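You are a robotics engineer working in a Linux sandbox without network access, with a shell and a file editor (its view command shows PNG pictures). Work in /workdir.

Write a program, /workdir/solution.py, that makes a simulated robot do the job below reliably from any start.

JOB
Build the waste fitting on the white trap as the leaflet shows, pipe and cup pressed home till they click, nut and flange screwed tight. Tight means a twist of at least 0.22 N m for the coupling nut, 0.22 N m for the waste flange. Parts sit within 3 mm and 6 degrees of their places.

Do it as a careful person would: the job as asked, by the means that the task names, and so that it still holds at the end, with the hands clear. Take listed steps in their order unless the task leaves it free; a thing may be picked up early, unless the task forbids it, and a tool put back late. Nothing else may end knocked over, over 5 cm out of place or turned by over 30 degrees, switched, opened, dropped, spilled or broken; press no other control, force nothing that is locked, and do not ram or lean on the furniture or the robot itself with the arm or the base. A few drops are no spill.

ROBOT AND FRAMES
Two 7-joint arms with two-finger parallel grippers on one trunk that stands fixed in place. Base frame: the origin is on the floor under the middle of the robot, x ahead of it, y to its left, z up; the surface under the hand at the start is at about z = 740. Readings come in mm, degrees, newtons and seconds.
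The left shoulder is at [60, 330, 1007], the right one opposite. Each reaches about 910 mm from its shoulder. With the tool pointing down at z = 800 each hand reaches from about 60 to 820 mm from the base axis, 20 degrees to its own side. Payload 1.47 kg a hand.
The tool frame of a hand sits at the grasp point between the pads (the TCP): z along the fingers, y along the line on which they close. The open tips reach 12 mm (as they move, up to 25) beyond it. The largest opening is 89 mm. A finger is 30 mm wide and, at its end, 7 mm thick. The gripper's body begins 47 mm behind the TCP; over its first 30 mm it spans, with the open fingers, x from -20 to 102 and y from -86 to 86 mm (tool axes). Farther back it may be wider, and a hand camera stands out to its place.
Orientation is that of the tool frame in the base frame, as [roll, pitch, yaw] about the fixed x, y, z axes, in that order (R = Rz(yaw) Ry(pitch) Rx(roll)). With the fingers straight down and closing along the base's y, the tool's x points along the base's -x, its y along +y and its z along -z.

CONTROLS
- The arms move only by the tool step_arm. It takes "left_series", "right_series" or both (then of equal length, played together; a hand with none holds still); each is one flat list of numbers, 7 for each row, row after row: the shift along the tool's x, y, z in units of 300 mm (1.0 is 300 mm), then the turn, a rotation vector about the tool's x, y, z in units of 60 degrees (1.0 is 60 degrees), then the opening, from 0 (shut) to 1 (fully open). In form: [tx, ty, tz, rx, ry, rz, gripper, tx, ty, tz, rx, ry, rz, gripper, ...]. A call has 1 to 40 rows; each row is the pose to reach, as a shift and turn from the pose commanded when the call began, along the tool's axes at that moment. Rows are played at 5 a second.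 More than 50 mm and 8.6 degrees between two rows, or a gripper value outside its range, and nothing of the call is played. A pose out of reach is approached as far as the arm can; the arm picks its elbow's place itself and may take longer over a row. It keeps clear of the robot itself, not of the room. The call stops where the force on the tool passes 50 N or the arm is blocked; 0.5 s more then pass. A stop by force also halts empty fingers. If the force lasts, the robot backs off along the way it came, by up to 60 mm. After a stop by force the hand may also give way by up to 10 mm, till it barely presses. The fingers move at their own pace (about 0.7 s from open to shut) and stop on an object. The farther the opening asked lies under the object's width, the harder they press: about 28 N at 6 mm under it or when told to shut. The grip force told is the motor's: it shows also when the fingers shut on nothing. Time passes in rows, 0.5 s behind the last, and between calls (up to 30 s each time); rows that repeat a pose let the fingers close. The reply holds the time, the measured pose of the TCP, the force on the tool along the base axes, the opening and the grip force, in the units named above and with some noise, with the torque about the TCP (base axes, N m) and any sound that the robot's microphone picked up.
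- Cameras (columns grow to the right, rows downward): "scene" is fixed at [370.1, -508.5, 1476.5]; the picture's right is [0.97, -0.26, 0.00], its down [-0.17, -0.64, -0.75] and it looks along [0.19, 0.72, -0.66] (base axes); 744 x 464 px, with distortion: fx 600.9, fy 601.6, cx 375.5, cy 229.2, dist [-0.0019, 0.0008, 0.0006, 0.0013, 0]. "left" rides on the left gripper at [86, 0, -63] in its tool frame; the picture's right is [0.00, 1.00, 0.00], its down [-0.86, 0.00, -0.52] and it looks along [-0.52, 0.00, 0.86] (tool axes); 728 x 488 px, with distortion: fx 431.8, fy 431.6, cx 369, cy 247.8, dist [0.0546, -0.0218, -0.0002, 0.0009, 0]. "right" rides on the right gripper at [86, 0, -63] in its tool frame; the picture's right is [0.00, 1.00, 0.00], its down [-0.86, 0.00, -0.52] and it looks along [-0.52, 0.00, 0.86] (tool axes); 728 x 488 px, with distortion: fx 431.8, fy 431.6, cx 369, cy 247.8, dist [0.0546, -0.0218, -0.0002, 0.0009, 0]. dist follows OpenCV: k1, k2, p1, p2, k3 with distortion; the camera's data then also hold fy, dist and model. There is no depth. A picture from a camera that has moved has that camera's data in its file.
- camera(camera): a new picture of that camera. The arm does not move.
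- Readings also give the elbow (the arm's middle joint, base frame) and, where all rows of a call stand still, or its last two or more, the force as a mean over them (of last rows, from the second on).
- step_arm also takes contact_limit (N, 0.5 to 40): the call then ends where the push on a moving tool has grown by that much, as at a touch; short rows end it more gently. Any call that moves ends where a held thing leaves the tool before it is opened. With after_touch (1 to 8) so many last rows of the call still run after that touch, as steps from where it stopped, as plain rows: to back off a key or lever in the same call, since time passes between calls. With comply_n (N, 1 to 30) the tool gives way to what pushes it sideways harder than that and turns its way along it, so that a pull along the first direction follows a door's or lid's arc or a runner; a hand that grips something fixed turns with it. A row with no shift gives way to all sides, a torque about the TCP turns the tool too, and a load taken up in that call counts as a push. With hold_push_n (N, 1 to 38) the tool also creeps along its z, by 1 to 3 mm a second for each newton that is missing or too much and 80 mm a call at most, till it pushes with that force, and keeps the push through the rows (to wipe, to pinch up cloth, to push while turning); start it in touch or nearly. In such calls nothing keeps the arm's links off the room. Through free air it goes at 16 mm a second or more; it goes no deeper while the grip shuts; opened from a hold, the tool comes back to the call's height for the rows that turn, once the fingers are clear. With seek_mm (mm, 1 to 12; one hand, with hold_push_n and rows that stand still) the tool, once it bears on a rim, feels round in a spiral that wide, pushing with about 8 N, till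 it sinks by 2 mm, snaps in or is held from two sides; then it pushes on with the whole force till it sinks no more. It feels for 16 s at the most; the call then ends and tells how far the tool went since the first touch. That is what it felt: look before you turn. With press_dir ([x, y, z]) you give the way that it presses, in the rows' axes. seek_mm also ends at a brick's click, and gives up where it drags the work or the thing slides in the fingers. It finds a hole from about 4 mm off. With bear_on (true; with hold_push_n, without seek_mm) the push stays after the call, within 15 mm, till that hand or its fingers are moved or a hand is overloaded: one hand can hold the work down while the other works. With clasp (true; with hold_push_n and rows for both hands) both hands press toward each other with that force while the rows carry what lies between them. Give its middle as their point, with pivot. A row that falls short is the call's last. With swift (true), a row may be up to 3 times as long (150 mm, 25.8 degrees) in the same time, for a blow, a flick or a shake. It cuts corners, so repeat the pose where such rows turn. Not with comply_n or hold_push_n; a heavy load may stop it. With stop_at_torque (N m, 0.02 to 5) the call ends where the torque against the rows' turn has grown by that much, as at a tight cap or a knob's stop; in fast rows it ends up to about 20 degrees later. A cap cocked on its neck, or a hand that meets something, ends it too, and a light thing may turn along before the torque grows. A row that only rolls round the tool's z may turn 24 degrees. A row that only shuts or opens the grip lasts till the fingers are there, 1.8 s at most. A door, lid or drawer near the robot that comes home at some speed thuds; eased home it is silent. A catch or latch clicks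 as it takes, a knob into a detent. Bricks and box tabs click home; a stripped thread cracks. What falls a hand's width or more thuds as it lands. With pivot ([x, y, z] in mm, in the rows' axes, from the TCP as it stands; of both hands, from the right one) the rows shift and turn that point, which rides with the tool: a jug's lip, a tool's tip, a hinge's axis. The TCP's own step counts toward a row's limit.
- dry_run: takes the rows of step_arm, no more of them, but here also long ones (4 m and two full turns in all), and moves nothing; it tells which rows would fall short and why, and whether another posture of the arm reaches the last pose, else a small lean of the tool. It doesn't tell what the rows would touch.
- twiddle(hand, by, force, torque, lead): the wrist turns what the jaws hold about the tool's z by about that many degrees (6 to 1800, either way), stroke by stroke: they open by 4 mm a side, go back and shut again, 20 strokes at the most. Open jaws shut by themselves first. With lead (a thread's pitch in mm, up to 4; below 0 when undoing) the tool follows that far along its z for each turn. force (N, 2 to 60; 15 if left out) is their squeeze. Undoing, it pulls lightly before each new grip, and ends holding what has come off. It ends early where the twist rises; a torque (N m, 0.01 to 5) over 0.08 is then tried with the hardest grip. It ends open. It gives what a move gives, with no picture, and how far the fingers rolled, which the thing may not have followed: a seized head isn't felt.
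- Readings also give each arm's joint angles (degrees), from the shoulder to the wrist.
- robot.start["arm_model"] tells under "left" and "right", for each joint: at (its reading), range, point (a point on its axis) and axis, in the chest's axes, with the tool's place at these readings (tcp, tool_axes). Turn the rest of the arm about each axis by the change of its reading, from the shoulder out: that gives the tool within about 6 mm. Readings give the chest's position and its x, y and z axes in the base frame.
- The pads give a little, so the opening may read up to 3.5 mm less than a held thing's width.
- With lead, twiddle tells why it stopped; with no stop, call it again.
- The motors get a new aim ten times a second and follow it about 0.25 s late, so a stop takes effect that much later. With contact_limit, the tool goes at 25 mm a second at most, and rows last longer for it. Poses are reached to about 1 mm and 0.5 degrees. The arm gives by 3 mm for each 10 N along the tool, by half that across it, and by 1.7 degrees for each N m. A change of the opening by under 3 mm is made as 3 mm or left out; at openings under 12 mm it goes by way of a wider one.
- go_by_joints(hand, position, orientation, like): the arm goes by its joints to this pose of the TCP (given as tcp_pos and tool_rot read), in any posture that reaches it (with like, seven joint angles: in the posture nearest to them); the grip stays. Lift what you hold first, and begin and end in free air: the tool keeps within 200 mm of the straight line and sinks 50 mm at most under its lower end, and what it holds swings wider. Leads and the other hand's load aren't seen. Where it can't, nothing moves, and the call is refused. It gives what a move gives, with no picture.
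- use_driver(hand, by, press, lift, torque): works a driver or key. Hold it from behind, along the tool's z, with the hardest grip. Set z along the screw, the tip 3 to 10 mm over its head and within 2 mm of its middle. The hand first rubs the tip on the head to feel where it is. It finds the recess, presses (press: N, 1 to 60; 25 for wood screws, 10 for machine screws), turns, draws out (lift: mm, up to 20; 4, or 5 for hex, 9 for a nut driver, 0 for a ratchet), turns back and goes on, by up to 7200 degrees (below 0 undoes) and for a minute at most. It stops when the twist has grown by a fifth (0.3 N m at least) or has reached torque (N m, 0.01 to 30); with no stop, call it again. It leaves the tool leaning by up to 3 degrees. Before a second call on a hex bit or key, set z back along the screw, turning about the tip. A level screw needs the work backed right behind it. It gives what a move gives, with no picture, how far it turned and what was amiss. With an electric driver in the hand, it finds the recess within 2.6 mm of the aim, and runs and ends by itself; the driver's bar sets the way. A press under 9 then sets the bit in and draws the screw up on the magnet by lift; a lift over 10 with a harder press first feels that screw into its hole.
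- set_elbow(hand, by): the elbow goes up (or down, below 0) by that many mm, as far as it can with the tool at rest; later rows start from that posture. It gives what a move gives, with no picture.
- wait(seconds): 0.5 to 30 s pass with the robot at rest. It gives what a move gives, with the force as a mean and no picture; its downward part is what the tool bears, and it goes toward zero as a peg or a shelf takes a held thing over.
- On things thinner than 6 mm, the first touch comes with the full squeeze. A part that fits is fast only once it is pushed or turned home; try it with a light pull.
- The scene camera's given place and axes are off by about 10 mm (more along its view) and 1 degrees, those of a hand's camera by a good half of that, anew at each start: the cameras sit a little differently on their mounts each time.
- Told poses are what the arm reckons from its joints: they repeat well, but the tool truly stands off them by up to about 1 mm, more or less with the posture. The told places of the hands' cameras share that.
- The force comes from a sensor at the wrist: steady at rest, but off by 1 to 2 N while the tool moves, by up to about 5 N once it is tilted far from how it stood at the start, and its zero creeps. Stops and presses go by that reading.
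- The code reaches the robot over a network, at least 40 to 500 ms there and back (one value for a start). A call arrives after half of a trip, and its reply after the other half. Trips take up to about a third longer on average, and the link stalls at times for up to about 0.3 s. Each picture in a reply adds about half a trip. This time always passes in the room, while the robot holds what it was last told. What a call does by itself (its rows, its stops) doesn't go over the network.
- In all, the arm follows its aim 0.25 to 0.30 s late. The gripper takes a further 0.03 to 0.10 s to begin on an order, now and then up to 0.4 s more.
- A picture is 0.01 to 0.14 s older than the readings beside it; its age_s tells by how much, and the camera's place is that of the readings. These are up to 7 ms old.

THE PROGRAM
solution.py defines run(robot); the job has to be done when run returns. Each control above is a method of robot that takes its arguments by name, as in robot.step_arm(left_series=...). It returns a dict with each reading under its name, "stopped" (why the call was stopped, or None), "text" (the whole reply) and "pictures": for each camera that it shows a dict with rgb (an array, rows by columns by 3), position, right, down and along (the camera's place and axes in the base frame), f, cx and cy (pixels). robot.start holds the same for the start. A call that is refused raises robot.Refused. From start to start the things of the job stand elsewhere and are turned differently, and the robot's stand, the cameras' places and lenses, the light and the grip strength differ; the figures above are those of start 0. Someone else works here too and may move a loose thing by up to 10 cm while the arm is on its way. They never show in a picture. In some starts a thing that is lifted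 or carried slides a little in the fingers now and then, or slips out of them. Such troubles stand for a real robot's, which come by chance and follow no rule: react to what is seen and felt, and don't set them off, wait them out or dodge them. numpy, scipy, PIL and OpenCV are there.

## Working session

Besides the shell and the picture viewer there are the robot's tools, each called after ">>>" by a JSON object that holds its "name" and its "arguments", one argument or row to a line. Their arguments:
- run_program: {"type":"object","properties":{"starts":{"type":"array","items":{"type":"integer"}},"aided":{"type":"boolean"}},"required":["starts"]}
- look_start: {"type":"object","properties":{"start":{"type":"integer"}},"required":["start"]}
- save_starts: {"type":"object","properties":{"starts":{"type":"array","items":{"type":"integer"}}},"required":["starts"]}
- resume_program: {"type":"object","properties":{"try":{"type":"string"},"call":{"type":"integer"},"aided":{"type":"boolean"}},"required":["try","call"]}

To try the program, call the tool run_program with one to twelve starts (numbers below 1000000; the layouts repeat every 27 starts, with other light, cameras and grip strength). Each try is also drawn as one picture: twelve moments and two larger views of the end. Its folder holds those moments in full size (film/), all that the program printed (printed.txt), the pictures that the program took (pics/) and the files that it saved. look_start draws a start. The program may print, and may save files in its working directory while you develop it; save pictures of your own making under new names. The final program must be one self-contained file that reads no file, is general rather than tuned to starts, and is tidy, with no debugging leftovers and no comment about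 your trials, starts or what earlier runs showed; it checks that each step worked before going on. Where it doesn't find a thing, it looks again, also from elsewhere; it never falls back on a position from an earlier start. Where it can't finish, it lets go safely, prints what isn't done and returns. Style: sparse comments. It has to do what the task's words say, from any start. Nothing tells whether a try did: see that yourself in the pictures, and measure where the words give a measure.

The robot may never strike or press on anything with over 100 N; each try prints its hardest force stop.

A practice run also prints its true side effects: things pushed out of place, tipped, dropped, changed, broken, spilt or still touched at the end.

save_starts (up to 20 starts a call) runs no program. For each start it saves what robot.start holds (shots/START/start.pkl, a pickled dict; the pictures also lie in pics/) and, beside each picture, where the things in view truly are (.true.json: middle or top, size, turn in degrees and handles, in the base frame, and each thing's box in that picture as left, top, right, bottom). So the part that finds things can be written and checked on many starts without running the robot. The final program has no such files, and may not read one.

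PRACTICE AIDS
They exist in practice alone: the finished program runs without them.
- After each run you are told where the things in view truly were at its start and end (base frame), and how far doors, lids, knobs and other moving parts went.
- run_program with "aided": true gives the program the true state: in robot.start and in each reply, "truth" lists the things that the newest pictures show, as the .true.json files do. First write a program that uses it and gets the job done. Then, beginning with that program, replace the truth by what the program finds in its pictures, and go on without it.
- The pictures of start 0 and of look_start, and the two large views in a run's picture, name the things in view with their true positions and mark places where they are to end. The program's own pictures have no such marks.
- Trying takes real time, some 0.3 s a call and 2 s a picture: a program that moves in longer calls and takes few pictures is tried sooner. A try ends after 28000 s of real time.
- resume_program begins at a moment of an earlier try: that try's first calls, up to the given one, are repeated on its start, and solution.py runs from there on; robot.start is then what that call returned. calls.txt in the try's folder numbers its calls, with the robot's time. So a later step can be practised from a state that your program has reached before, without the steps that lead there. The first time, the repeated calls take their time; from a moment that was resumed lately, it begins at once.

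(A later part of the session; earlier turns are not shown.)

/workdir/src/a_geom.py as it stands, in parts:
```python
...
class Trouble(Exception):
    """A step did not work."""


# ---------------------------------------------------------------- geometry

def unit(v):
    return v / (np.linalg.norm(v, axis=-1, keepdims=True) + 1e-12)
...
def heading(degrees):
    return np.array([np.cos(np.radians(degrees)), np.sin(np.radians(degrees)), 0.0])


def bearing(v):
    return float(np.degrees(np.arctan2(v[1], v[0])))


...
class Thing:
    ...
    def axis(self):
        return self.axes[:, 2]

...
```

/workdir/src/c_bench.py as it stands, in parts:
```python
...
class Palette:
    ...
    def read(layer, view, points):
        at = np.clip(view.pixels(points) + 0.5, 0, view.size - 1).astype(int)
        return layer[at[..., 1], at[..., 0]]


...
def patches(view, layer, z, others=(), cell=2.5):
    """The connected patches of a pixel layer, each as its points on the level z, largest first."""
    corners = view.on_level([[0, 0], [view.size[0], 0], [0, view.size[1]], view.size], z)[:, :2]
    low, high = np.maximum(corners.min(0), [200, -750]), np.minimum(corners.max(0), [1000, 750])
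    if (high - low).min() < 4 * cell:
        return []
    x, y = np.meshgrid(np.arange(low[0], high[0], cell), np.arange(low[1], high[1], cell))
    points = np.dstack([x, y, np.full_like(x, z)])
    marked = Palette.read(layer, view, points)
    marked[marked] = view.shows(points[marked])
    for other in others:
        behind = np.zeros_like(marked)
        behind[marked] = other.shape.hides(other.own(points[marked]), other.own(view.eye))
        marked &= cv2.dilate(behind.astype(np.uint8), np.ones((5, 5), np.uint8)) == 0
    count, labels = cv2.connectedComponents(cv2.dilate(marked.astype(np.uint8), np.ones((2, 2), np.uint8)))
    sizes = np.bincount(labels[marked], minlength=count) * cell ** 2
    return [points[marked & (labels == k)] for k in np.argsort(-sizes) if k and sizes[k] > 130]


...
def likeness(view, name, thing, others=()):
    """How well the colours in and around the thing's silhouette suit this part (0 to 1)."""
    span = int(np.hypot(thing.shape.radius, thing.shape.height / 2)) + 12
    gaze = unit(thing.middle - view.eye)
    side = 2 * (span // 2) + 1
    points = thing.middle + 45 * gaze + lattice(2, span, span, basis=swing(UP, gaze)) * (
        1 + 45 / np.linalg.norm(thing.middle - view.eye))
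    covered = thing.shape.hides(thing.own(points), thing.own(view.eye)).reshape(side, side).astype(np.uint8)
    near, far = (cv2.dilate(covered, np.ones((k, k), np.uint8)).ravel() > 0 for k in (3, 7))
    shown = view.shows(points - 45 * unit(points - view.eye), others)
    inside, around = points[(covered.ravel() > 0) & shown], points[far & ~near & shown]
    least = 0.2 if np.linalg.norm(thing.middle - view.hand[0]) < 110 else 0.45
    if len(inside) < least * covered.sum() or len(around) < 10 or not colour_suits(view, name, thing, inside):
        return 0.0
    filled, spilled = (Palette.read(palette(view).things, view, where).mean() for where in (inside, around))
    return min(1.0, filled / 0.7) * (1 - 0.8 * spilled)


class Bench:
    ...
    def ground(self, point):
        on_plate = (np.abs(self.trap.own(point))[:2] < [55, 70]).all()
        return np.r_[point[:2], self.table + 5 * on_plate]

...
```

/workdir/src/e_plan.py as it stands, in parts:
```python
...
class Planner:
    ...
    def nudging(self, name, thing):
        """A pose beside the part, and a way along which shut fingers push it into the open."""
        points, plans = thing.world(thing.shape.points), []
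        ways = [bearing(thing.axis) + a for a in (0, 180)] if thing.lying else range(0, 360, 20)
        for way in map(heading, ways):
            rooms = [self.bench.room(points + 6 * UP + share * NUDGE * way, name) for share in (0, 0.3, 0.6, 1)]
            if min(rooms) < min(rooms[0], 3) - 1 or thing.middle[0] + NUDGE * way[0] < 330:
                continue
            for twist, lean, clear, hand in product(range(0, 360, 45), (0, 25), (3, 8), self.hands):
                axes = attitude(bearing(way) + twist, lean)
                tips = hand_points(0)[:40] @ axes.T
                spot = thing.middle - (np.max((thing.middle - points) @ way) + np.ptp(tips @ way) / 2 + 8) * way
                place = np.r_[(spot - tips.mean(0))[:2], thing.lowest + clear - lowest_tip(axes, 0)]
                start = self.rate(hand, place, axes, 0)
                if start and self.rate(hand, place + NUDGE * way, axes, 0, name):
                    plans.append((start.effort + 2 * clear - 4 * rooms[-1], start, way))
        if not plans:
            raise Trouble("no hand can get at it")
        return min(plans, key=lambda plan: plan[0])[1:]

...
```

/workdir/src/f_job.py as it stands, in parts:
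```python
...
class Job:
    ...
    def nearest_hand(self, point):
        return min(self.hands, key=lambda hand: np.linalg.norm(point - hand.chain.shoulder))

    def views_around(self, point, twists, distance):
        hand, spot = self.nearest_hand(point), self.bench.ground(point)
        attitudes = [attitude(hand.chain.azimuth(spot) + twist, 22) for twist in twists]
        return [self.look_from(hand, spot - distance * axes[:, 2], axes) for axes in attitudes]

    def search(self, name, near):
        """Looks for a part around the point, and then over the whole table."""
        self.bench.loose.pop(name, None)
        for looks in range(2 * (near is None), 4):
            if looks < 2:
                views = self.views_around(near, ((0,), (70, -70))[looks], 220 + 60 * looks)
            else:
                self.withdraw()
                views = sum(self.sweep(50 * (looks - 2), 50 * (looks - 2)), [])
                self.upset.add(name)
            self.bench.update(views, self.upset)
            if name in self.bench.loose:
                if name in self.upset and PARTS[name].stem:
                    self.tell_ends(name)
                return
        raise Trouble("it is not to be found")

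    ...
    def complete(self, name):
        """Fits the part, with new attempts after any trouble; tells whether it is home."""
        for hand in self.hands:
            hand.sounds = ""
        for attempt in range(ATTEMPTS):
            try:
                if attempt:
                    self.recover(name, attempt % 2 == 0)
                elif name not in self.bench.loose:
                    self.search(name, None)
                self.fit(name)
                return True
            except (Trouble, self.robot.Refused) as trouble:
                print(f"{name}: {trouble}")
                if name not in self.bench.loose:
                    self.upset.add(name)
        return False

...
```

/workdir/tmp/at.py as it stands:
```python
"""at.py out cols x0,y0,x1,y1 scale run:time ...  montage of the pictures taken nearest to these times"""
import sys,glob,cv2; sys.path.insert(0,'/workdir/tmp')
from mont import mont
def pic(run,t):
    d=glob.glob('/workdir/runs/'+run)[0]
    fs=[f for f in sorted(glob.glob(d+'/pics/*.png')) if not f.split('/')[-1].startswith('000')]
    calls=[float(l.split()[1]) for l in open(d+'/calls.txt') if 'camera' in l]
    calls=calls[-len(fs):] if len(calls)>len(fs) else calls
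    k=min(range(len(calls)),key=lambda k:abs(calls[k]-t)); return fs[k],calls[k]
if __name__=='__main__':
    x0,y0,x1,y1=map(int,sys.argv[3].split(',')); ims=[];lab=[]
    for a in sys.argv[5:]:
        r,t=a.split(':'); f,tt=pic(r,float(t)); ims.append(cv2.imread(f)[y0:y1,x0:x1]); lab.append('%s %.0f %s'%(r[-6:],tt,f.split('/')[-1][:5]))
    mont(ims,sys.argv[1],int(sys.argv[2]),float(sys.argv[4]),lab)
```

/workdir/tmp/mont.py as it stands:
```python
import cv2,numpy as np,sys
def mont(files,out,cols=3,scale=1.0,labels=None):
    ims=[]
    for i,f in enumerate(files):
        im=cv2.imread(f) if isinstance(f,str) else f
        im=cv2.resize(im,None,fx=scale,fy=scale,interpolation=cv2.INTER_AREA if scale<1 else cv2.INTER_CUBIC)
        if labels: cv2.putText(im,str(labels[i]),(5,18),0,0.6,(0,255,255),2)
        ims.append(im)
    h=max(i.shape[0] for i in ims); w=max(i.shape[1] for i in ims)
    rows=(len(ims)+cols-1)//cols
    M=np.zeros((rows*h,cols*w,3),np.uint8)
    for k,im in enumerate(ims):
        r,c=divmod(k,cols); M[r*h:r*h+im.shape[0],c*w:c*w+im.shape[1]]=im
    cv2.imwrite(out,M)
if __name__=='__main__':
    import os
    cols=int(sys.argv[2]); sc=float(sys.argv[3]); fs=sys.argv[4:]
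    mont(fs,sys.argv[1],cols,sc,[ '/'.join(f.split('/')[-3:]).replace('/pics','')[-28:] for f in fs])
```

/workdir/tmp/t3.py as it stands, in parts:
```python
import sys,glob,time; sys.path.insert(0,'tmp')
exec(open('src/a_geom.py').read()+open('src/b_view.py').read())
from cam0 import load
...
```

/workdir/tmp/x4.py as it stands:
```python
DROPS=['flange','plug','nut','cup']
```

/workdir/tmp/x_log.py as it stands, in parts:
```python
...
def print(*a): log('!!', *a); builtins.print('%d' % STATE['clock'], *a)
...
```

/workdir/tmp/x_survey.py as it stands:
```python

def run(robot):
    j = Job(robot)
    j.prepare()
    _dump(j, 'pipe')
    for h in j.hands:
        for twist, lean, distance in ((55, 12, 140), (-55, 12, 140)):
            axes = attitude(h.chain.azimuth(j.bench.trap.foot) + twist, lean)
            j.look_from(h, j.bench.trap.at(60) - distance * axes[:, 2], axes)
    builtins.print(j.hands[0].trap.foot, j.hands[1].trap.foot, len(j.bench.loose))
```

```bash
cd /workdir && cut -c1-200 runs/053_start56/log.txt; echo; cut -c1-200 runs/053_start59/log.txt | head -130
```

```text
  53 calib left [ 0.8  1.3  1.7 -0.2  0.1  0.2] [599.4 -51.  739.4]
  76   repose [  1.  34.  36.  84. -21.  68. -98.]
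  81 calib right [ 0.8  2.5 12.  -0.2 -0.2 -0.1] [601.  -49.4 740.4]
  81 loose pipe(661,202,t90 b11) seal(700,48) plug(493,-305) flange(469,-152) nut(579,92) cup(424,-46) gasket(708,-375)
  81 == flange
  81 take left [ 469.2 -152.9  772.1] [-45.  -0.   0.] effort 1
  99   repose [ 41. -36. -44. 130. -24.  79.   8.]
 120   load [-0.6  0.3 -0. ] turn 0.4 [0.68, 0.69] w 58.2 err [-1.4 -0.5 -0.7] tilt 0/0
 123   repose [ 30.  37.  31.  71. -18.  77.  15.]
 127   load [-0.1  0.1  0.3] turn 0.1 [0.67, 0.67] w 58.2 err [-0.6 -0.1 -0.3] tilt 0/0
 135   >> ['heard: thud']
 140 loose pipe(660,202,t90 b11) flange(660,123) nut(580,90) seal(700,48) plug(493,-305) cup(424,-46) gasket(708,-375)
 146   ends turned 0 [0.81, 0.0] err [-0.2 -1.2 -0.5] tilt 0/0
 146 landed ([660.0, 125.0, 754.0], 0)
 146 take left [659.8 123.8 771.6] [-30.  -0.   0.] effort 3
 162   >> ['stopped in row 4 (left hand): the held thing left the tool']
 162 !! flange it slipped out of the fingers
 173   stack None 0.07 
 177 loose seal(700,48) pipe(660,202,t90 b11) nut(579,90) plug(493,-305) cup(424,-46) gasket(708,-375)
 182   repose [ 48.   4. -29. 124.   4.  30.  -3.]
 192 loose seal(700,48) pipe(660,202,t90 b11) nut(580,90) cup(423,-49) flange(663,146,t63 b68) plug(493,-305) gasket(708,-375)
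 205   ends turned 0 [0.23, 0.0] err [ 0.  -1.5  0.6] tilt 63/61
 205 nudge
 205 !! flange no hand can get at it
 212 loose pipe(660,202,t90 b11) seal(700,48) nut(579,89) cup(423,-49) plug(493,-305) gasket(708,-375) flange(661,146,t63 b65)
 220   ends turned 0 [0.22, 0.0] err [-1.5 -1.3  0.6] tilt 63/61
 220 nudge
 220 !! flange no hand can get at it
 227 loose pipe(660,202,t90 b11) seal(700,48) nut(579,90) cup(423,-49) plug(493,-305) gasket(708,-375) flange(664,145,t63 b71)
 234   ends turned 0 [0.21, 0.0] err [ 1.9 -2.8  0.6] tilt 63/61
 234 nudge
 234 !! flange no hand can get at it

  42 calib left [ 0.5  1.1 -1.1 -0.4 -0.  -0.1] [649.4  49.9 739.4]
  44   repose [ 43.  44. -30.  66.  21.  75. 100.]
  59   repose [  7.  24.  28. 105. -22.  30.  14.]
  66 calib right [ 0.1  3.1  1.2 -0.3  0.7 -0. ] [649.8  49.8 740.2]
  66 loose seal(528,22) pipe(539,244,t90 b-66) gasket(590,-106) cup(665,229) flange(499,105) nut(747,204) plug(690,-212)
  66 == flange
  66 take left [499.6 105.6 771.9] [-30.  -0.   0.] effort 1
 102   load [-0.   0.1  0.1] turn 0.1 [0.66, 0.66] w 58.9 err [-0.8  0.3 -0.8] tilt 0/0
 105   load [-0.1 -0.2  0.1] turn 0.1 [0.63, 0.63] w 58.9 err [-0.4  0.1 -0.3] tilt 0/0
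 111   >> ['heard: thud']
 113   repose [ 67. -13. -35. 161.  23. -22.  -3.]
 117 loose pipe(538,244,t90 b-66) flange(508,118) seal(528,22) gasket(590,-106) cup(665,229) nut(747,204) plug(690,-212)
 122   ends turned 0 [0.8, 0.0] err [-0.6 -0.1 -0.4] tilt 0/0
 122 landed ([509.0, 119.0, 754.0], 0)
 122 take left [508.3 118.9 771.7] [-30.  -0.   0.] effort 1
 133   load [-0.2  0.1 -0. ] turn 0.1 [0.65, 0.65] w 58.9 err [-1.6  0.4 -0.6] tilt 0/0
 136   load [ 0.1 -0.2 -0.4] turn 0.1 [0.63, 0.64] w 58.9 err [-0.6  0.4 -0.1] tilt 0/0
 143   >> ['heard: thud']
 152 loose seal(528,21) plug(689,-232) gasket(588,-107) pipe(538,244,t90 b-66) cup(665,229) nut(747,204) flange(707,-181,t180 b148)
 157   ends turned 0 [0.45, 0.13] err [-0.3 -0.2 -0.3] tilt 180/180
 157 landed ([708.0, -181.0, 754.0], 180)
 157 take right [ 707.7 -181.2  775.8] [60. -0.  0.] effort 2
 170   load [-0.1  0.1  0. ] turn 0.2 [0.56, 0.56] w 38.1 err [-0.2 -1.3 -0.2] tilt 180/180
 170 hand over
 176   load [ 0.5  0.1 -0.3] turn 0.1 [0.55, 0.5] w 38.1 err [-0.7 -0.  -0.7] tilt 80/80
 191   load [-0.2  0.3  0.7] turn 0.5 [0.55, 0.56] w 58.9 err [ 0.   0.3 -0.1] tilt 81/80
 192   repose [-44.  18.  41. 134.  85.  91. -57.]
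 198   repose [  48.    1.  -36.  132.   91.   74. -132.]
 205   load [-0.1 -0.2  0.2] turn 0.4 [0.63, 0.63] w 58.9 err [-0.7  0.1 -1. ] tilt 0/0
 205 lay down
 213   let go l [500.1 119.4 772.7] [-20.  -0.   0.] w58.9 F[-0.3  0.8  0.6] [-149.1   69.7   -0.1]
 216 == plug
 216 take right [ 687.1 -233.6  778.4] [15. 10.  0.] effort 40
 218   repose [ 56.   7. -31. 117.   4.  57.   2.]
 235   load [-0.8 -0.   0.6] turn 0.7 [0.74, 0.77] w 39.7 err [-0.5 -0.7 -1. ] tilt 1/0
 240   load [-0.4  0.1  0.1] turn 0.5 [0.73, 0.73] w 39.7 err [-1.  -1.  -1.2] tilt 1/1
 247   >> ['heard: thud']
 248   repose [ 64.  36. -24. 116. -13. -34.   7.]
 259 loose seal(527,21) flange(499,119) pipe(536,251,t90 b-63) plug(561,201) gasket(588,-107) cup(665,229) nut(747,204)
 263   ends turned 0 [0.58, 0.29] err [-1.   0.4 -0.9] tilt 0/0
 263 landed ([562.0, 201.0, 756.0], 0)
 263 take left [561.  201.4 778.5] [-60.  -0.   0.] effort 22
 275   load [-0.3  0.1 -0. ] turn 0.5 [0.65, 0.69] w 40.0 err [-0.3  0.3 -0.9] tilt 1/0
 278   load [-0.3 -0.1  0.4] turn 0.4 [0.6, 0.61] w 40.0 err [-0.4  0.2 -0.6] tilt 1/1
 284   >> ['heard: thud']
 290   repose [ 124.   31. -146.  132.   17.   75.  -30.]
 297 loose seal(529,21) flange(499,119) pipe(536,251,t90 b-63) cup(665,229) nut(747,204)
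 306 loose seal(529,21) gasket(701,-51) flange(502,119) plug(510,-95,t76 b-8) pipe(536,251,t90 b-63) cup(665,229) nut(747,204)
 311   repose [ 10.   6.  36. 108. -27.  70. 102.]
 316   ends turned 0 [0.27, 0.0] err [0.5 0.1 0.1] tilt 76/75
 316 landed ([510.0, -96.0, 758.0], 75)
 316 take right [526.5 -98.2 772.8] [172.  32.   0.] effort 164
 332   >> ['stopped in row 4 (right hand): the held thing left the tool']
 332 !! plug it slipped out of the fingers
 344   stack None 0.2 
 348 loose seal(529,21) plug(517,-100,t76 b-16) gasket(701,-51) flange(502,119) pipe(536,251,t90 b-63) cup(665,229) nut(747,204)
 353   ends turned 0 [0.28, 0.0] err [ 0.3 -0.2  0.1] tilt 76/75
 353 take right [ 532.8 -104.6  772.8] [164.  32.   0.] effort 164
 369   load [-0.3  0.3 -0.1] turn 1.6 [0.57, 0.54] w 39.7 err [ 0.1 -0.3 -0.3] tilt 74/75
 371   >> ['stopped in row 4 (right hand): the held thing left the tool']
 371 !! plug it slipped out of the fingers
 374   repose [ -15.   46.   55.   70.  -13.  102. -128.]
 384   stack None 0.24 
 388 loose seal(529,21) gasket(701,-51) flange(502,119) pipe(536,251,t90 b-63) cup(665,229) nut(747,204)
 392   repose [  44.    2.  -39.  112.   25.   69. -101.]
 399 loose flange(501,119) gasket(701,-51) seal(529,20) pipe(538,251,t90 b-63) plug(658,-140) cup(665,229) nut(747,204)
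 403   repose [  2.   3.  46. 111. -26.  70. 102.]
 409   ends turned 0 [0.67, 0.29] err [-0.5 -0.4 -0.8] tilt 0/0
 409 take right [ 656.  -141.   778.4] [15. 10.  0.] effort 40
 422   load [-0.6 -0.1 -0. ] turn 1.0 [0.74, 0.76] w 39.2 err [-1.  -0.4 -0.5] tilt 1/0
 426   load [-0.4  0.2  0.4] turn 0.3 [0.74, 0.74] w 39.2 err [-0.3 -1.1 -0.8] tilt 0/1
 426 lay down
 434   let go r [ 619.1 -120.6  778.6] [16. 10. -0.] w39.2 F[ 0.4 -0.1  0.3] [ -29.3 -170.    -0.9]
 437 == nut
 437 take left [747.8 205.  766.4] [-15.  -0.   0.] effort 3
 443   repose [ 44. -39. -46. 131. -27.  80.  10.]
 458   load [ 0.5 -0.1 -0.5] turn 0.1 [0.66, 0.67] w 49.3 err [-0.5 -0.1 -0.5] tilt 0/0
 461   load [-0.3 -0.   0.8] turn 0.1 [0.64, 0.64] w 49.3 err [-0.3  0.5 -0.2] tilt 0/0
 467   >> ['heard: thud']
 471 loose pipe(536,250,t90 b-63) flange(500,118) nut(442,35) gasket(701,-51) seal(529,20) cup(665,229) plug(620,-120)
 475   repose [-10. -40.  45. 154.  45.  42. -33.]
 479   ends turned 0 [0.71, 0.44] err [-0.   0.4 -0.3] tilt 0/0
 479 landed ([443.0, 36.0, 751.0], 0)
 479 take left [443.   36.4 766.3] [-30.  -0.   0.] effort 2
 490   load [0.2 0.1 0.2] turn 0.2 [0.63, 0.63] w 49.6 err [-0.8  0.7 -0.3] tilt 0/0
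 494   load [-0.3 -0.3 -0.5] turn 0.1 [0.67, 0.67] w 49.3 err [-0.9  0.3 -0.8] tilt 0/1
 508 loose seal(529,21) plug(622,-120) pipe(536,250,t90 b-63) flange(500,118) gasket(701,-51) cup(665,229)
 514   repose [  32.    6.  -26.  107.   26.   70. -101.]
 520 loose gasket(700,-51) pipe(538,251,t90 b-63) flange(501,119) seal(529,20) plug(622,-119) cup(665,229)
 525   repose [  9.   8.  42. 107. -29.  71. 103.]
 553 loose seal(528,22) pipe(537,251,t90 b-63) gasket(702,-50) flange(501,120) cup(665,229) plug(623,-118)
 605 loose pipe(537,251,t90 b-63) seal(528,21) flange(501,120) gasket(698,-50) cup(666,229) plug(623,-118)
 605 !! it is not to be found
 605 landed ([1074.0, -164.0, 765.0], 90)
 648 loose seal(528,21) pipe(537,251,t90 b-63) gasket(701,-49) cup(665,229) flange(500,119) plug(622,-118)
 700 loose pipe(536,251,t90 b-63) seal(528,22) flange(501,120) gasket(699,-50) cup(667,229) plug(621,-118)
 700 !! nut it is not to be found
 722   repose [ 89. -84. -50. 125. -59. 118.  43.]
 731   repose [ 24.  52.  21.  47. -17.  82.   6.]
 735   stack None 0.29 
 740 loose pipe(536,251,t90 b-63) seal(528,22) flange(501,120) gasket(699,-50) cup(667,229) plug(621,-118)
 747   repose [ 10. -40. -46. 139.  -6.  70. -82.]
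 754 loose flange(227,-144,t63 b-179) pipe(536,251,t90 b-63) seal(528,22) gasket(699,-50) cup(667,229) plug(621,-118)
 757   repose [-72. -78.  58. 136.  41.  88.  48.]
 787 loose seal(527,22) pipe(537,251,t90 b-63) gasket(702,-49) cup(665,229) flange(501,119) plug(622,-118)
 838 loose pipe(537,251,t90 b-63) seal(528,21) gasket(699,-51) flange(501,120) cup(667,229) plug(621,-118)
 838 !! nut it is not to be found
 859   repose [ 68. -60. -54. 128. -45.  96.  28.]
 868   repose [ 22.  53.  24.  47. -19.  83.   7.]
 872   stack None 0.25 
 878 loose pipe(537,251,t90 b-63) seal(528,21) gasket(699,-51) flange(501,120) cup(667,229) plug(621,-118)
 885   repose [ 10. -41. -46. 139.  -7.  70. -82.]
 892 loose flange(227,-141,t63 b-179) pipe(537,251,t90 b-63) seal(528,21) gasket(699,-51) cup(667,229) plug(621,-118)
 893   repose [-72. -78.  58. 136.  42.  88.  48.]
 922 loose seal(528,22) pipe(537,251,t90 b-63) flange(501,120) cup(666,229) gasket(702,-50) plug(622,-118)
 974 loose pipe(537,251,t90 b-63) seal(528,21) gasket(699,-51) flange(501,120) cup(667,229) plug(621,-118)
 974 !! nut it is not to be found
 998   repose [ 68. -60. -54. 128. -45.  95.  28.]
1009   stack None 0.29 
1014 loose pipe(537,251,t90 b-63) seal(528,21) gasket(699,-51) flange(501,120) cup(667,229) plug(621,-118)
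1021   repose [-16. -30. -26. 139.  10.  70. -97.]
1027 loose flange(227,-142,t63 b-179) pipe(537,251,t90 b-63) seal(528,21) gasket(699,-51) cup(667,229) plug(621,-118)
1031   repose [-72. -78.  58. 136.  41.  88.  48.]
1061 loose seal(528,20) pipe(537,251,t90 b-63) gasket(702,-49) flange(501,119) cup(665,229) plug(623,-118)
1115 loose seal(528,21) pipe(537,251,t90 b-63) gasket(700,-50) flange(501,120) cup(667,229) plug(621,-118)
1115 !! nut it is not to be found
```

View /workdir/runs/053_start56/film.png

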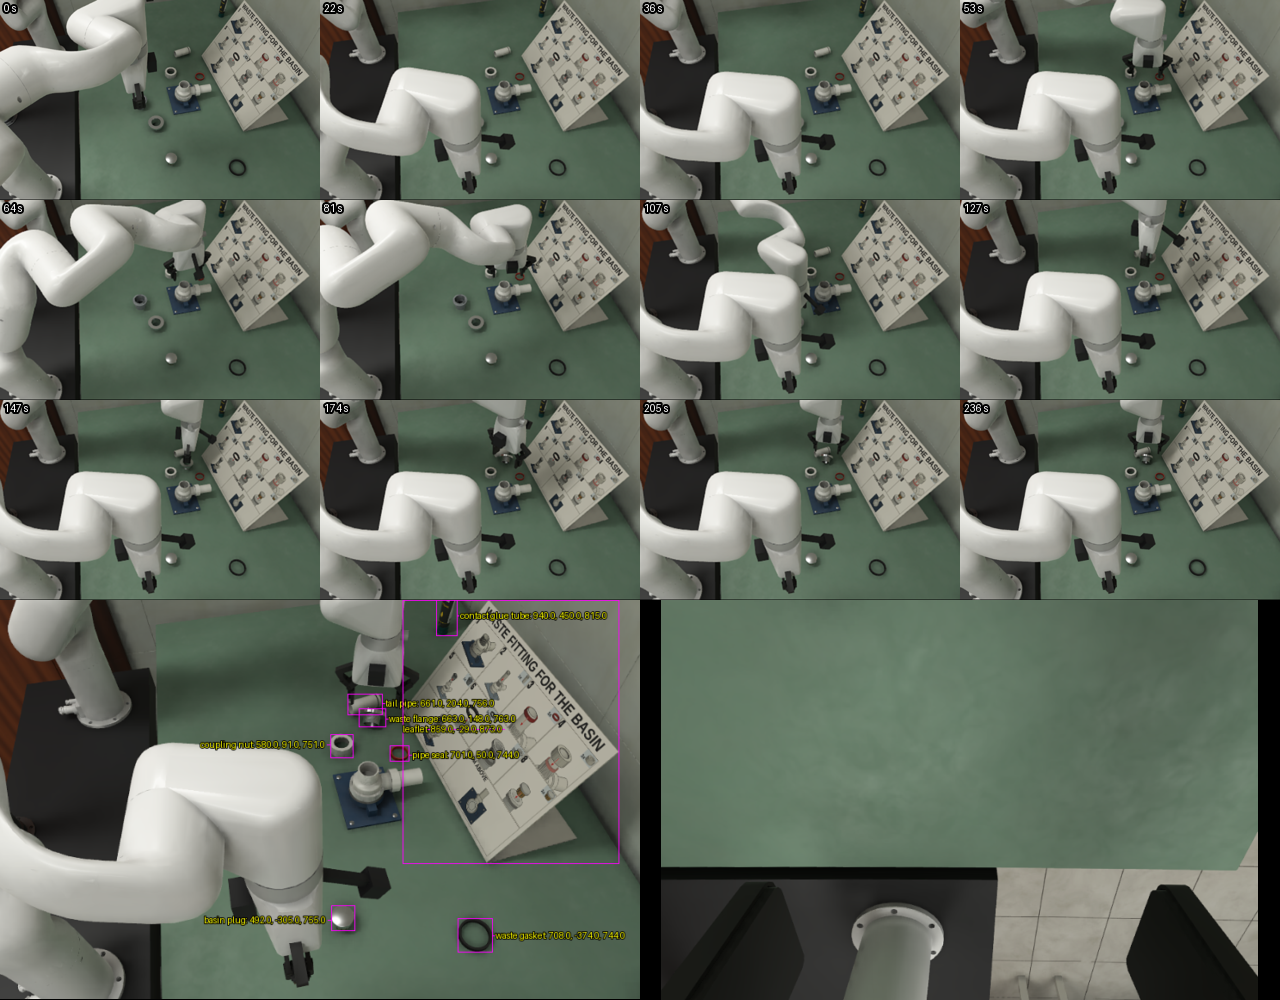

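```bash
cd /workdir/tmp && python3 at.py /workdir/tmp/v.png 3 164,100,564,440 1.2 053_start56:205 053_start56:192 053_start59:316 053_start59:326 053_start59:369 053_start59:157 053_start59:176 053_start59:191 053_start59:263
```

```text
(no output)
```

View /workdir/tmp/v.png

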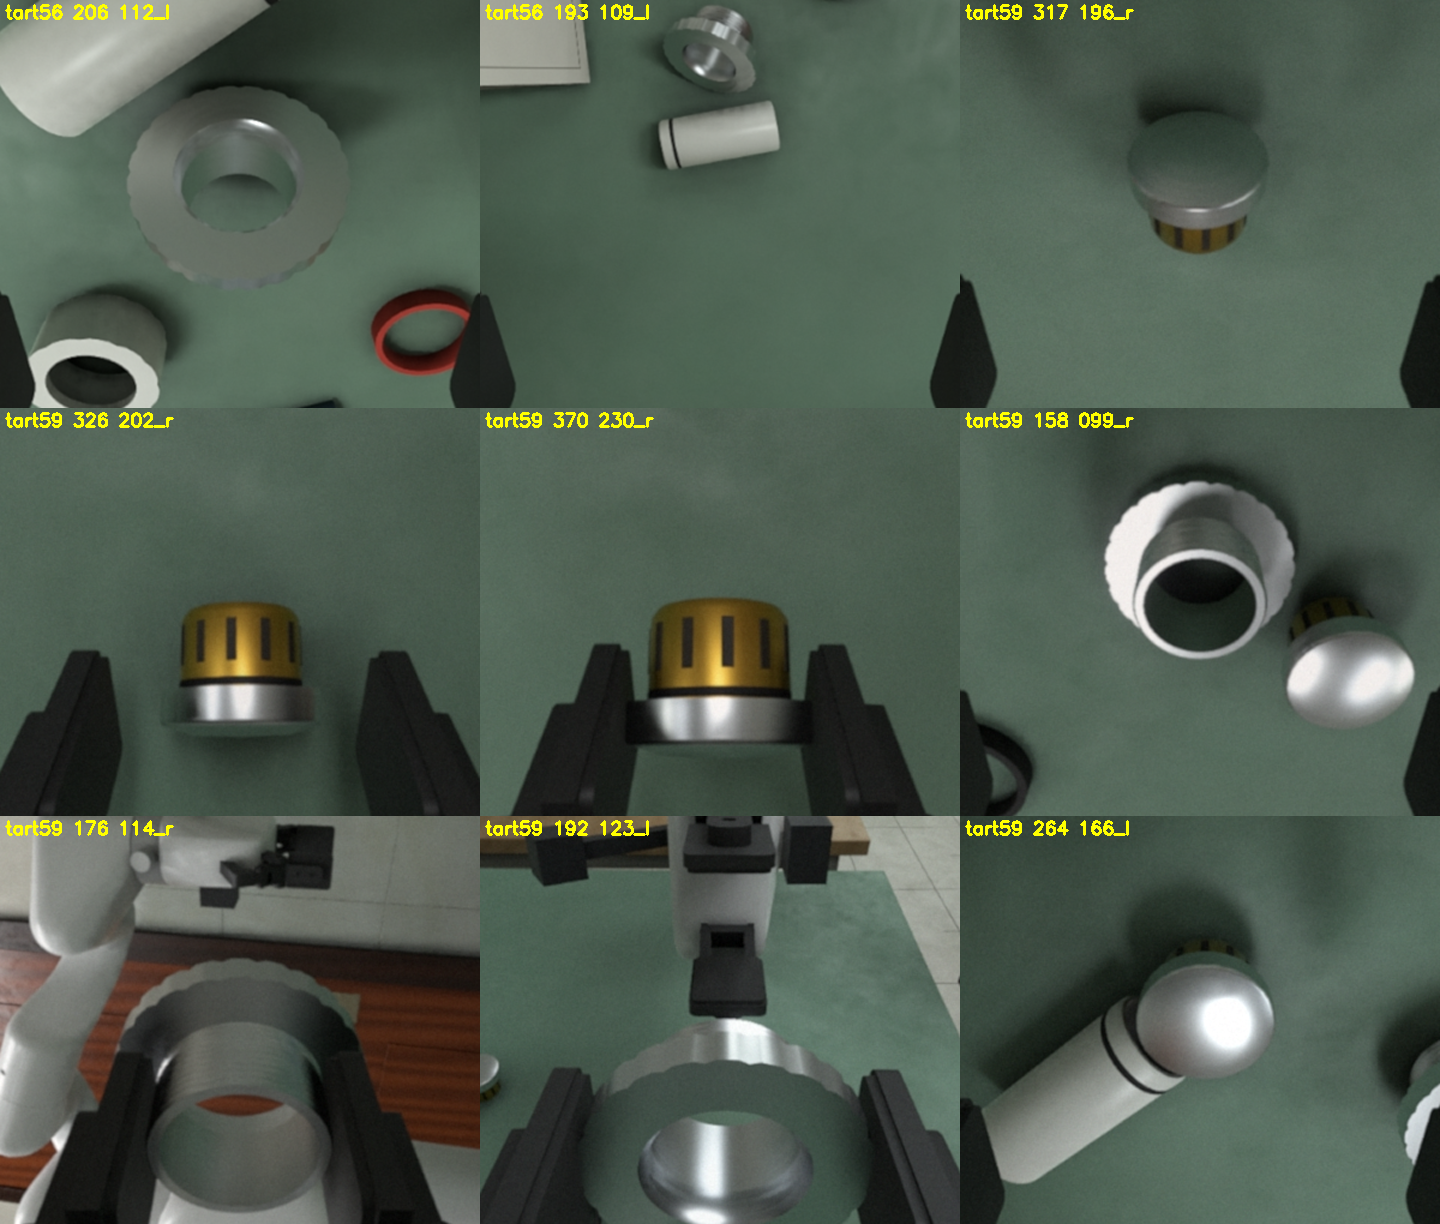

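```bash
cd /workdir
python3 - <<'E'
def edit(p, pairs):
    s=open(p).read()
    for a,b in pairs:
        assert s.count(a)==1,(p,s.count(a),a)
        s=s.replace(a,b)
    open(p,'w').write(s)
open('/workdir/tmp/ed.py','w').write('''def edit(p, *pairs):
    p='/workdir/src/'+p; s=open(p).read()
    for pair in pairs:
        if len(pair)==3:
            a,b,new=pair; assert s.count(a)==1,(p,s.count(a),a); i=s.index(a); j=s.index(b,i); s=s[:i]+new+s[j:]
        else:
            a,b=pair; assert s.count(a)==1,(p,s.count(a),a); s=s.replace(a,b)
    open(p,'w').write(s)
''')
edit('src/c_bench.py',[
("    return min(1.0, filled / 0.7) * (1 - 0.8 * spilled)",
 "    mirrors_table = name in (\"flange\", \"plug\") and thing.axis[2] < 0.8\n    return min(1.0, filled / (0.3 if mirrors_table else 0.7)) * (1 - 0.8 * spilled)"),
("[200, -750]), np.minimum(corners.max(0), [1000, 750])","[285, -750]), np.minimum(corners.max(0), [1000, 750])"),
])
edit('src/a_geom.py',[('''    """A step did not work."""
''','''    """A step did not work."""


class Lost(Trouble):
    """A part is nowhere to be seen."""
''')])
edit('src/e_plan.py',[
('''        ways = [bearing(thing.axis) + a for a in (0, 180)] if thing.lying else range(0, 360, 20)
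        for way in map(heading, ways):
''','''        for way in (heading(bearing(thing.axis) + a) for a in range(0, 360, 20)):
            rolls = abs(np.cross(thing.axis, way)[2])
'''),
("plans.append((start.effort + 2 * clear - 4 * rooms[-1], start, way))","plans.append((start.effort + 2 * clear + 200 * rolls - 4 * rooms[-1], start, way))"),
])
edit('src/f_job.py',[
('raise Trouble("it is not to be found")','raise Lost("it is not to be found")'),
("hand, spot = self.nearest_hand(point), self.bench.ground(point)","hand, spot = self.nearest_hand(point), self.bench.ground(np.maximum(point, [380, -np.inf, 0]))"),
('''                print(f"{name}: {trouble}")
''','''                print(f"{name}: {trouble}")
                if isinstance(trouble, Lost):
                    break
'''),
])
E
tmp/build.sh tmp/x_log.py tmp/x_survey.py
```

```text
(no output)
```

>>> {"name": "run_program", "arguments": {
  "starts": [63,64,65,66,67,68,69,70,71,72,73,74],
  "aided": true
}}

```text
start 63: the program ran to its end; ended at 129 s after 67 calls; force stops 0; side effects: none; picture: runs/054_start63/film.png
truly, at the start (base frame, mm): pipe seal middle [565.0, 356.0, 744.0], turned 87.0 degrees; waste gasket middle [700.0, -106.0, 744.0], turned -52.0 degrees; basin plug middle [490.0, 125.0, 755.0], turned 58.0 degrees; tail pipe middle [720.0, 298.0, 756.0], turned -120.0 degrees; coupling nut middle [688.0, 451.0, 751.0], turned 95.0 degrees; waste cup middle [728.0, -8.0, 762.0], turned -27.0 degrees; waste flange middle [609.0, -40.0, 754.0], turned 107.0 degrees
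truly, at the end (base frame, mm): pipe seal middle [565.0, 356.0, 744.0], turned 87.0 degrees; waste gasket middle [700.0, -106.0, 744.0], turned -52.0 degrees; basin plug middle [490.0, 125.0, 755.0], turned 58.0 degrees; tail pipe middle [720.0, 298.0, 756.0], turned -120.0 degrees; coupling nut middle [688.0, 451.0, 751.0], turned 95.0 degrees; waste cup middle [728.0, -8.0, 762.0], turned -27.0 degrees; waste flange middle [609.0, -40.0, 754.0], turned 107.0 degrees; leaflet middle [892.0, 204.0, 873.0], turned -88.0 degrees
[599.6 150.1 740.9] [599.2 150.3 738.9] 7

start 64: the program crashed; ended at 56 s after 30 calls; force stops 0; side effects: none; picture: runs/054_start64/film.png
truly, at the start (base frame, mm): pipe seal middle [613.0, 443.0, 744.0], turned 115.0 degrees; waste gasket middle [623.0, -76.0, 744.0], turned -166.0 degrees; basin plug middle [725.0, -64.0, 755.0], turned 31.0 degrees; tail pipe middle [541.0, 328.0, 756.0], turned 62.0 degrees; coupling nut middle [688.0, 320.0, 751.0], turned -110.0 degrees; waste cup middle [519.0, 218.0, 762.0], turned 122.0 degrees; waste flange middle [663.0, -201.0, 754.0], turned 2.0 degrees
truly, at the end (base frame, mm): pipe seal middle [613.0, 443.0, 744.0], turned 115.0 degrees; waste gasket middle [623.0, -76.0, 744.0], turned -166.0 degrees; basin plug middle [725.0, -64.0, 755.0], turned 31.0 degrees; tail pipe middle [541.0, 328.0, 756.0], turned 62.0 degrees; coupling nut middle [688.0, 320.0, 751.0], turned -110.0 degrees; waste cup middle [519.0, 218.0, 762.0], turned 122.0 degrees; leaflet middle [912.0, 119.0, 873.0], turned -94.0 degrees
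Traceback (most recent call last):
  File "solution.py", line 1559, in run
    j.prepare()
    ~~~~~~~~~^^
  File "solution.py", line 1069, in prepare
    self.calibrate(hand)
    ~~~~~~~~~~~~~~^^^^^^
  File "solution.py", line 1516, in new
    r = old(self, *a, **k)
  File "solution.py", line 1099, in calibrate
    raise Trouble("the camera cannot be calibrated on the trap")
<run_path>.Trouble: the camera cannot be calibrated on the trap

start 65: the program ran to its end; ended at 113 s after 53 calls; force stops 0; side effects: none; picture: runs/054_start65/film.png
truly, at the start (base frame, mm): pipe seal middle [523.0, 154.0, 744.0], turned 135.0 degrees; waste gasket middle [475.0, -94.0, 744.0], turned 36.0 degrees; basin plug middle [624.0, -327.0, 755.0], turned -119.0 degrees; tail pipe middle [469.0, 24.0, 756.0], turned -129.0 degrees; coupling nut middle [560.0, 249.0, 751.0], turned -132.0 degrees; waste cup middle [664.0, 74.0, 762.0], turned 165.0 degrees; waste flange middle [706.0, -259.0, 754.0], turned -68.0 degrees
truly, at the end (base frame, mm): pipe seal middle [523.0, 154.0, 744.0], turned 135.0 degrees; waste gasket middle [475.0, -94.0, 744.0], turned 36.0 degrees; basin plug middle [624.0, -327.0, 755.0], turned -119.0 degrees; tail pipe middle [469.0, 24.0, 756.0], turned -129.0 degrees; coupling nut middle [560.0, 249.0, 751.0], turned -132.0 degrees; waste cup middle [664.0, 74.0, 762.0], turned 165.0 degrees; waste flange middle [706.0, -259.0, 754.0], turned -68.0 degrees; leaflet middle [891.0, -70.0, 873.0], turned -94.0 degrees
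[599.9 -50.4 739.7] [599.9 -50.6 739.5] 7

start 66: the program ran to its end; ended at 121 s after 49 calls; force stops 0; side effects: none; picture: runs/054_start66/film.png
truly, at the start (base frame, mm): pipe seal middle [685.0, 281.0, 744.0], turned 79.0 degrees; waste gasket middle [561.0, -95.0, 744.0], turned 105.0 degrees; basin plug middle [643.0, -42.0, 755.0], turned -70.0 degrees; tail pipe middle [538.0, 141.0, 756.0], turned 142.0 degrees; coupling nut middle [754.0, 262.0, 751.0], turned -166.0 degrees; waste cup middle [555.0, 251.0, 762.0], turned 152.0 degrees; waste flange middle [442.0, -75.0, 754.0], turned -75.0 degrees
truly, at the end (base frame, mm): pipe seal middle [685.0, 281.0, 744.0], turned 79.0 degrees; waste gasket middle [561.0, -95.0, 744.0], turned 105.0 degrees; basin plug middle [643.0, -42.0, 755.0], turned -70.0 degrees; tail pipe middle [538.0, 141.0, 756.0], turned 142.0 degrees; coupling nut middle [754.0, 262.0, 751.0], turned -166.0 degrees; waste cup middle [555.0, 251.0, 762.0], turned 152.0 degrees; waste flange middle [442.0, -75.0, 754.0], turned -75.0 degrees; leaflet middle [932.0, 38.0, 873.0], turned -85.0 degrees
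[650.7  99.2 740.1] [649.8  99.1 740.5] 7

start 67: the program ran to its end; ended at 113 s after 53 calls; force stops 0; side effects: none; picture: runs/054_start67/film.png
truly, at the start (base frame, mm): pipe seal middle [455.0, 342.0, 744.0], turned 70.0 degrees; waste gasket middle [519.0, -9.0, 744.0], turned -168.0 degrees; basin plug middle [577.0, -182.0, 755.0], turned 87.0 degrees; tail pipe middle [757.0, 410.0, 756.0], turned -56.0 degrees; coupling nut middle [677.0, 300.0, 751.0], turned -116.0 degrees; waste cup middle [563.0, 245.0, 762.0], turned 139.0 degrees; waste flange middle [672.0, -42.0, 754.0], turned 155.0 degrees
truly, at the end (base frame, mm): pipe seal middle [455.0, 342.0, 744.0], turned 70.0 degrees; waste gasket middle [519.0, -9.0, 744.0], turned -168.0 degrees; basin plug middle [577.0, -182.0, 755.0], turned 87.0 degrees; tail pipe middle [757.0, 410.0, 756.0], turned -56.0 degrees; coupling nut middle [677.0, 300.0, 751.0], turned -116.0 degrees; waste cup middle [563.0, 245.0, 762.0], turned 139.0 degrees; waste flange middle [672.0, -42.0, 754.0], turned 155.0 degrees; leaflet middle [883.0, 67.0, 873.0], turned -98.0 degrees
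[600.4  99.9 739.9] [600.  100.1 739.9] 7

start 68: the program ran to its end; ended at 133 s after 67 calls; force stops 0; side effects: none; picture: runs/054_start68/film.png
truly, at the start (base frame, mm): pipe seal middle [496.0, 194.0, 744.0], turned 169.0 degrees; waste gasket middle [693.0, 47.0, 744.0], turned 70.0 degrees; basin plug middle [751.0, -102.0, 755.0], turned -120.0 degrees; tail pipe middle [416.0, 197.0, 756.0], turned -91.0 degrees; coupling nut middle [482.0, 81.0, 751.0], turned 17.0 degrees; waste cup middle [638.0, -98.0, 762.0], turned -113.0 degrees; waste flange middle [587.0, -215.0, 754.0], turned -28.0 degrees
truly, at the end (base frame, mm): pipe seal middle [496.0, 194.0, 744.0], turned 169.0 degrees; waste gasket middle [693.0, 47.0, 744.0], turned 70.0 degrees; basin plug middle [751.0, -102.0, 755.0], turned -120.0 degrees; tail pipe middle [416.0, 197.0, 756.0], turned -91.0 degrees; coupling nut middle [482.0, 81.0, 751.0], turned 17.0 degrees; waste cup middle [638.0, -98.0, 762.0], turned -113.0 degrees; waste flange middle [587.0, -215.0, 754.0], turned -28.0 degrees; leaflet middle [889.0, 248.0, 873.0], turned -83.0 degrees
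[599.7 150.1 739.7] [599.7 149.9 739.4] 7

start 69: the program ran to its end; ended at 114 s after 50 calls; force stops 0; side effects: none; picture: runs/054_start69/film.png
truly, at the start (base frame, mm): pipe seal middle [552.0, -9.0, 744.0], turned -93.0 degrees; waste gasket middle [634.0, -167.0, 744.0], turned 172.0 degrees; basin plug middle [673.0, -285.0, 755.0], turned 38.0 degrees; tail pipe middle [747.0, 221.0, 756.0], turned -139.0 degrees; coupling nut middle [550.0, -82.0, 751.0], turned -116.0 degrees; waste cup middle [684.0, 138.0, 762.0], turned -172.0 degrees; waste flange middle [439.0, -32.0, 754.0], turned -65.0 degrees
truly, at the end (base frame, mm): pipe seal middle [552.0, -9.0, 744.0], turned -93.0 degrees; waste gasket middle [634.0, -167.0, 744.0], turned 172.0 degrees; tail pipe middle [747.0, 221.0, 756.0], turned -139.0 degrees; coupling nut middle [550.0, -82.0, 751.0], turned -116.0 degrees; waste cup middle [684.0, 138.0, 762.0], turned -172.0 degrees; waste flange middle [439.0, -32.0, 754.0], turned -65.0 degrees; leaflet middle [937.0, -47.0, 873.0], turned -93.0 degrees
[649.6   0.3 740.1] [649.8   0.1 739.9] 7

start 70: the program ran to its end; ended at 116 s after 49 calls; force stops 0; side effects: none; picture: runs/054_start70/film.png
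truly, at the start (base frame, mm): pipe seal middle [547.0, 158.0, 744.0], turned 41.0 degrees; waste gasket middle [449.0, 133.0, 744.0], turned 42.0 degrees; basin plug middle [644.0, -276.0, 755.0], turned 136.0 degrees; tail pipe middle [359.0, 85.0, 756.0], turned 4.0 degrees; coupling nut middle [557.0, 263.0, 751.0], turned 122.0 degrees; waste cup middle [593.0, -173.0, 762.0], turned 167.0 degrees; waste flange middle [499.0, -25.0, 754.0], turned 41.0 degrees
truly, at the end (base frame, mm): pipe seal middle [547.0, 158.0, 744.0], turned 41.0 degrees; waste gasket middle [449.0, 133.0, 744.0], turned 42.0 degrees; tail pipe middle [359.0, 85.0, 756.0], turned 4.0 degrees; coupling nut middle [557.0, 263.0, 751.0], turned 122.0 degrees; waste cup middle [593.0, -173.0, 762.0], turned 167.0 degrees; waste flange middle [499.0, -25.0, 754.0], turned 41.0 degrees; leaflet middle [819.0, 138.0, 873.0], turned -97.0 degrees
[599.8  49.6 740.1] [600.9  49.4 739.7] 7

start 71: the program ran to its end; ended at 143 s after 71 calls; force stops 0; side effects: none; picture: runs/054_start71/film.png
truly, at the start (base frame, mm): pipe seal middle [485.0, 70.0, 744.0], turned 94.0 degrees; waste gasket middle [391.0, -205.0, 744.0], turned -110.0 degrees; basin plug middle [761.0, -301.0, 755.0], turned -52.0 degrees; tail pipe middle [476.0, 226.0, 756.0], turned 159.0 degrees; coupling nut middle [526.0, -122.0, 751.0], turned -108.0 degrees; waste cup middle [669.0, 214.0, 762.0], turned -155.0 degrees; waste flange middle [624.0, -138.0, 754.0], turned 152.0 degrees
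truly, at the end (base frame, mm): pipe seal middle [485.0, 70.0, 744.0], turned 94.0 degrees; waste gasket middle [391.0, -205.0, 744.0], turned -110.0 degrees; tail pipe middle [476.0, 226.0, 756.0], turned 159.0 degrees; coupling nut middle [526.0, -122.0, 751.0], turned -108.0 degrees; waste cup middle [669.0, 214.0, 762.0], turned -155.0 degrees; waste flange middle [624.0, -138.0, 754.0], turned 152.0 degrees; leaflet middle [885.0, -2.0, 873.0], turned -85.0 degrees
[600.1  49.9 739.7] [599.5  50.2 739.6] 7

start 72: the program ran to its end; ended at 117 s after 50 calls; force stops 0; side effects: none; picture: runs/054_start72/film.png
truly, at the start (base frame, mm): pipe seal middle [598.0, 297.0, 744.0], turned 71.0 degrees; waste gasket middle [660.0, -409.0, 744.0], turned 47.0 degrees; basin plug middle [597.0, -229.0, 755.0], turned -52.0 degrees; tail pipe middle [604.0, 167.0, 756.0], turned 29.0 degrees; coupling nut middle [490.0, -35.0, 751.0], turned -56.0 degrees; waste cup middle [444.0, 99.0, 762.0], turned -32.0 degrees; waste flange middle [709.0, -200.0, 754.0], turned 117.0 degrees
truly, at the end (base frame, mm): pipe seal middle [598.0, 297.0, 744.0], turned 71.0 degrees; basin plug middle [597.0, -229.0, 755.0], turned -52.0 degrees; tail pipe middle [604.0, 167.0, 756.0], turned 29.0 degrees; coupling nut middle [490.0, -35.0, 751.0], turned -56.0 degrees; waste cup middle [444.0, 99.0, 762.0], turned -32.0 degrees; leaflet middle [878.0, 88.0, 873.0], turned -97.0 degrees
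[599.    0.6 739.6] [599.7  -0.2 739.4] 7

start 73: the program ran to its end; ended at 112 s after 49 calls; force stops 0; side effects: none; picture: runs/054_start73/film.png
truly, at the start (base frame, mm): pipe seal middle [699.0, 278.0, 744.0], turned -10.0 degrees; waste gasket middle [647.0, -377.0, 744.0], turned -159.0 degrees; basin plug middle [720.0, -181.0, 755.0], turned 150.0 degrees; tail pipe middle [519.0, 152.0, 756.0], turned 142.0 degrees; coupling nut middle [695.0, 168.0, 751.0], turned -79.0 degrees; waste cup middle [552.0, -354.0, 762.0], turned -71.0 degrees; waste flange middle [409.0, -101.0, 754.0], turned 89.0 degrees
truly, at the end (base frame, mm): pipe seal middle [699.0, 278.0, 744.0], turned -10.0 degrees; waste gasket middle [647.0, -377.0, 744.0], turned -159.0 degrees; basin plug middle [720.0, -181.0, 755.0], turned 150.0 degrees; tail pipe middle [519.0, 152.0, 756.0], turned 142.0 degrees; coupling nut middle [695.0, 168.0, 751.0], turned -79.0 degrees; waste cup middle [552.0, -354.0, 762.0], turned -71.0 degrees; waste flange middle [409.0, -101.0, 754.0], turned 89.0 degrees; leaflet middle [929.0, 64.0, 873.0], turned -77.0 degrees
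[649.6  -0.2 739.2] [649.8   0.4 739.8] 7

start 74: the program ran to its end; ended at 113 s after 49 calls; force stops 0; side effects: none; picture: runs/054_start74/film.png
truly, at the start (base frame, mm): pipe seal middle [589.0, 211.0, 744.0], turned -100.0 degrees; waste gasket middle [640.0, -144.0, 744.0], turned 56.0 degrees; basin plug middle [508.0, -13.0, 755.0], turned -4.0 degrees; tail pipe middle [470.0, 90.0, 756.0], turned 143.0 degrees; coupling nut middle [604.0, 343.0, 751.0], turned 110.0 degrees; waste cup middle [660.0, 135.0, 762.0], turned -164.0 degrees; waste flange middle [697.0, -243.0, 754.0], turned 139.0 degrees
truly, at the end (base frame, mm): pipe seal middle [589.0, 211.0, 744.0], turned -100.0 degrees; waste gasket middle [640.0, -144.0, 744.0], turned 56.0 degrees; basin plug middle [508.0, -13.0, 755.0], turned -4.0 degrees; tail pipe middle [470.0, 90.0, 756.0], turned 143.0 degrees; coupling nut middle [604.0, 343.0, 751.0], turned 110.0 degrees; waste cup middle [660.0, 135.0, 762.0], turned -164.0 degrees; waste flange middle [697.0, -243.0, 754.0], turned 139.0 degrees; leaflet middle [936.0, -19.0, 873.0], turned -94.0 degrees
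[650.3   0.1 740.7] [650.   -0.5 739.6] 7
```

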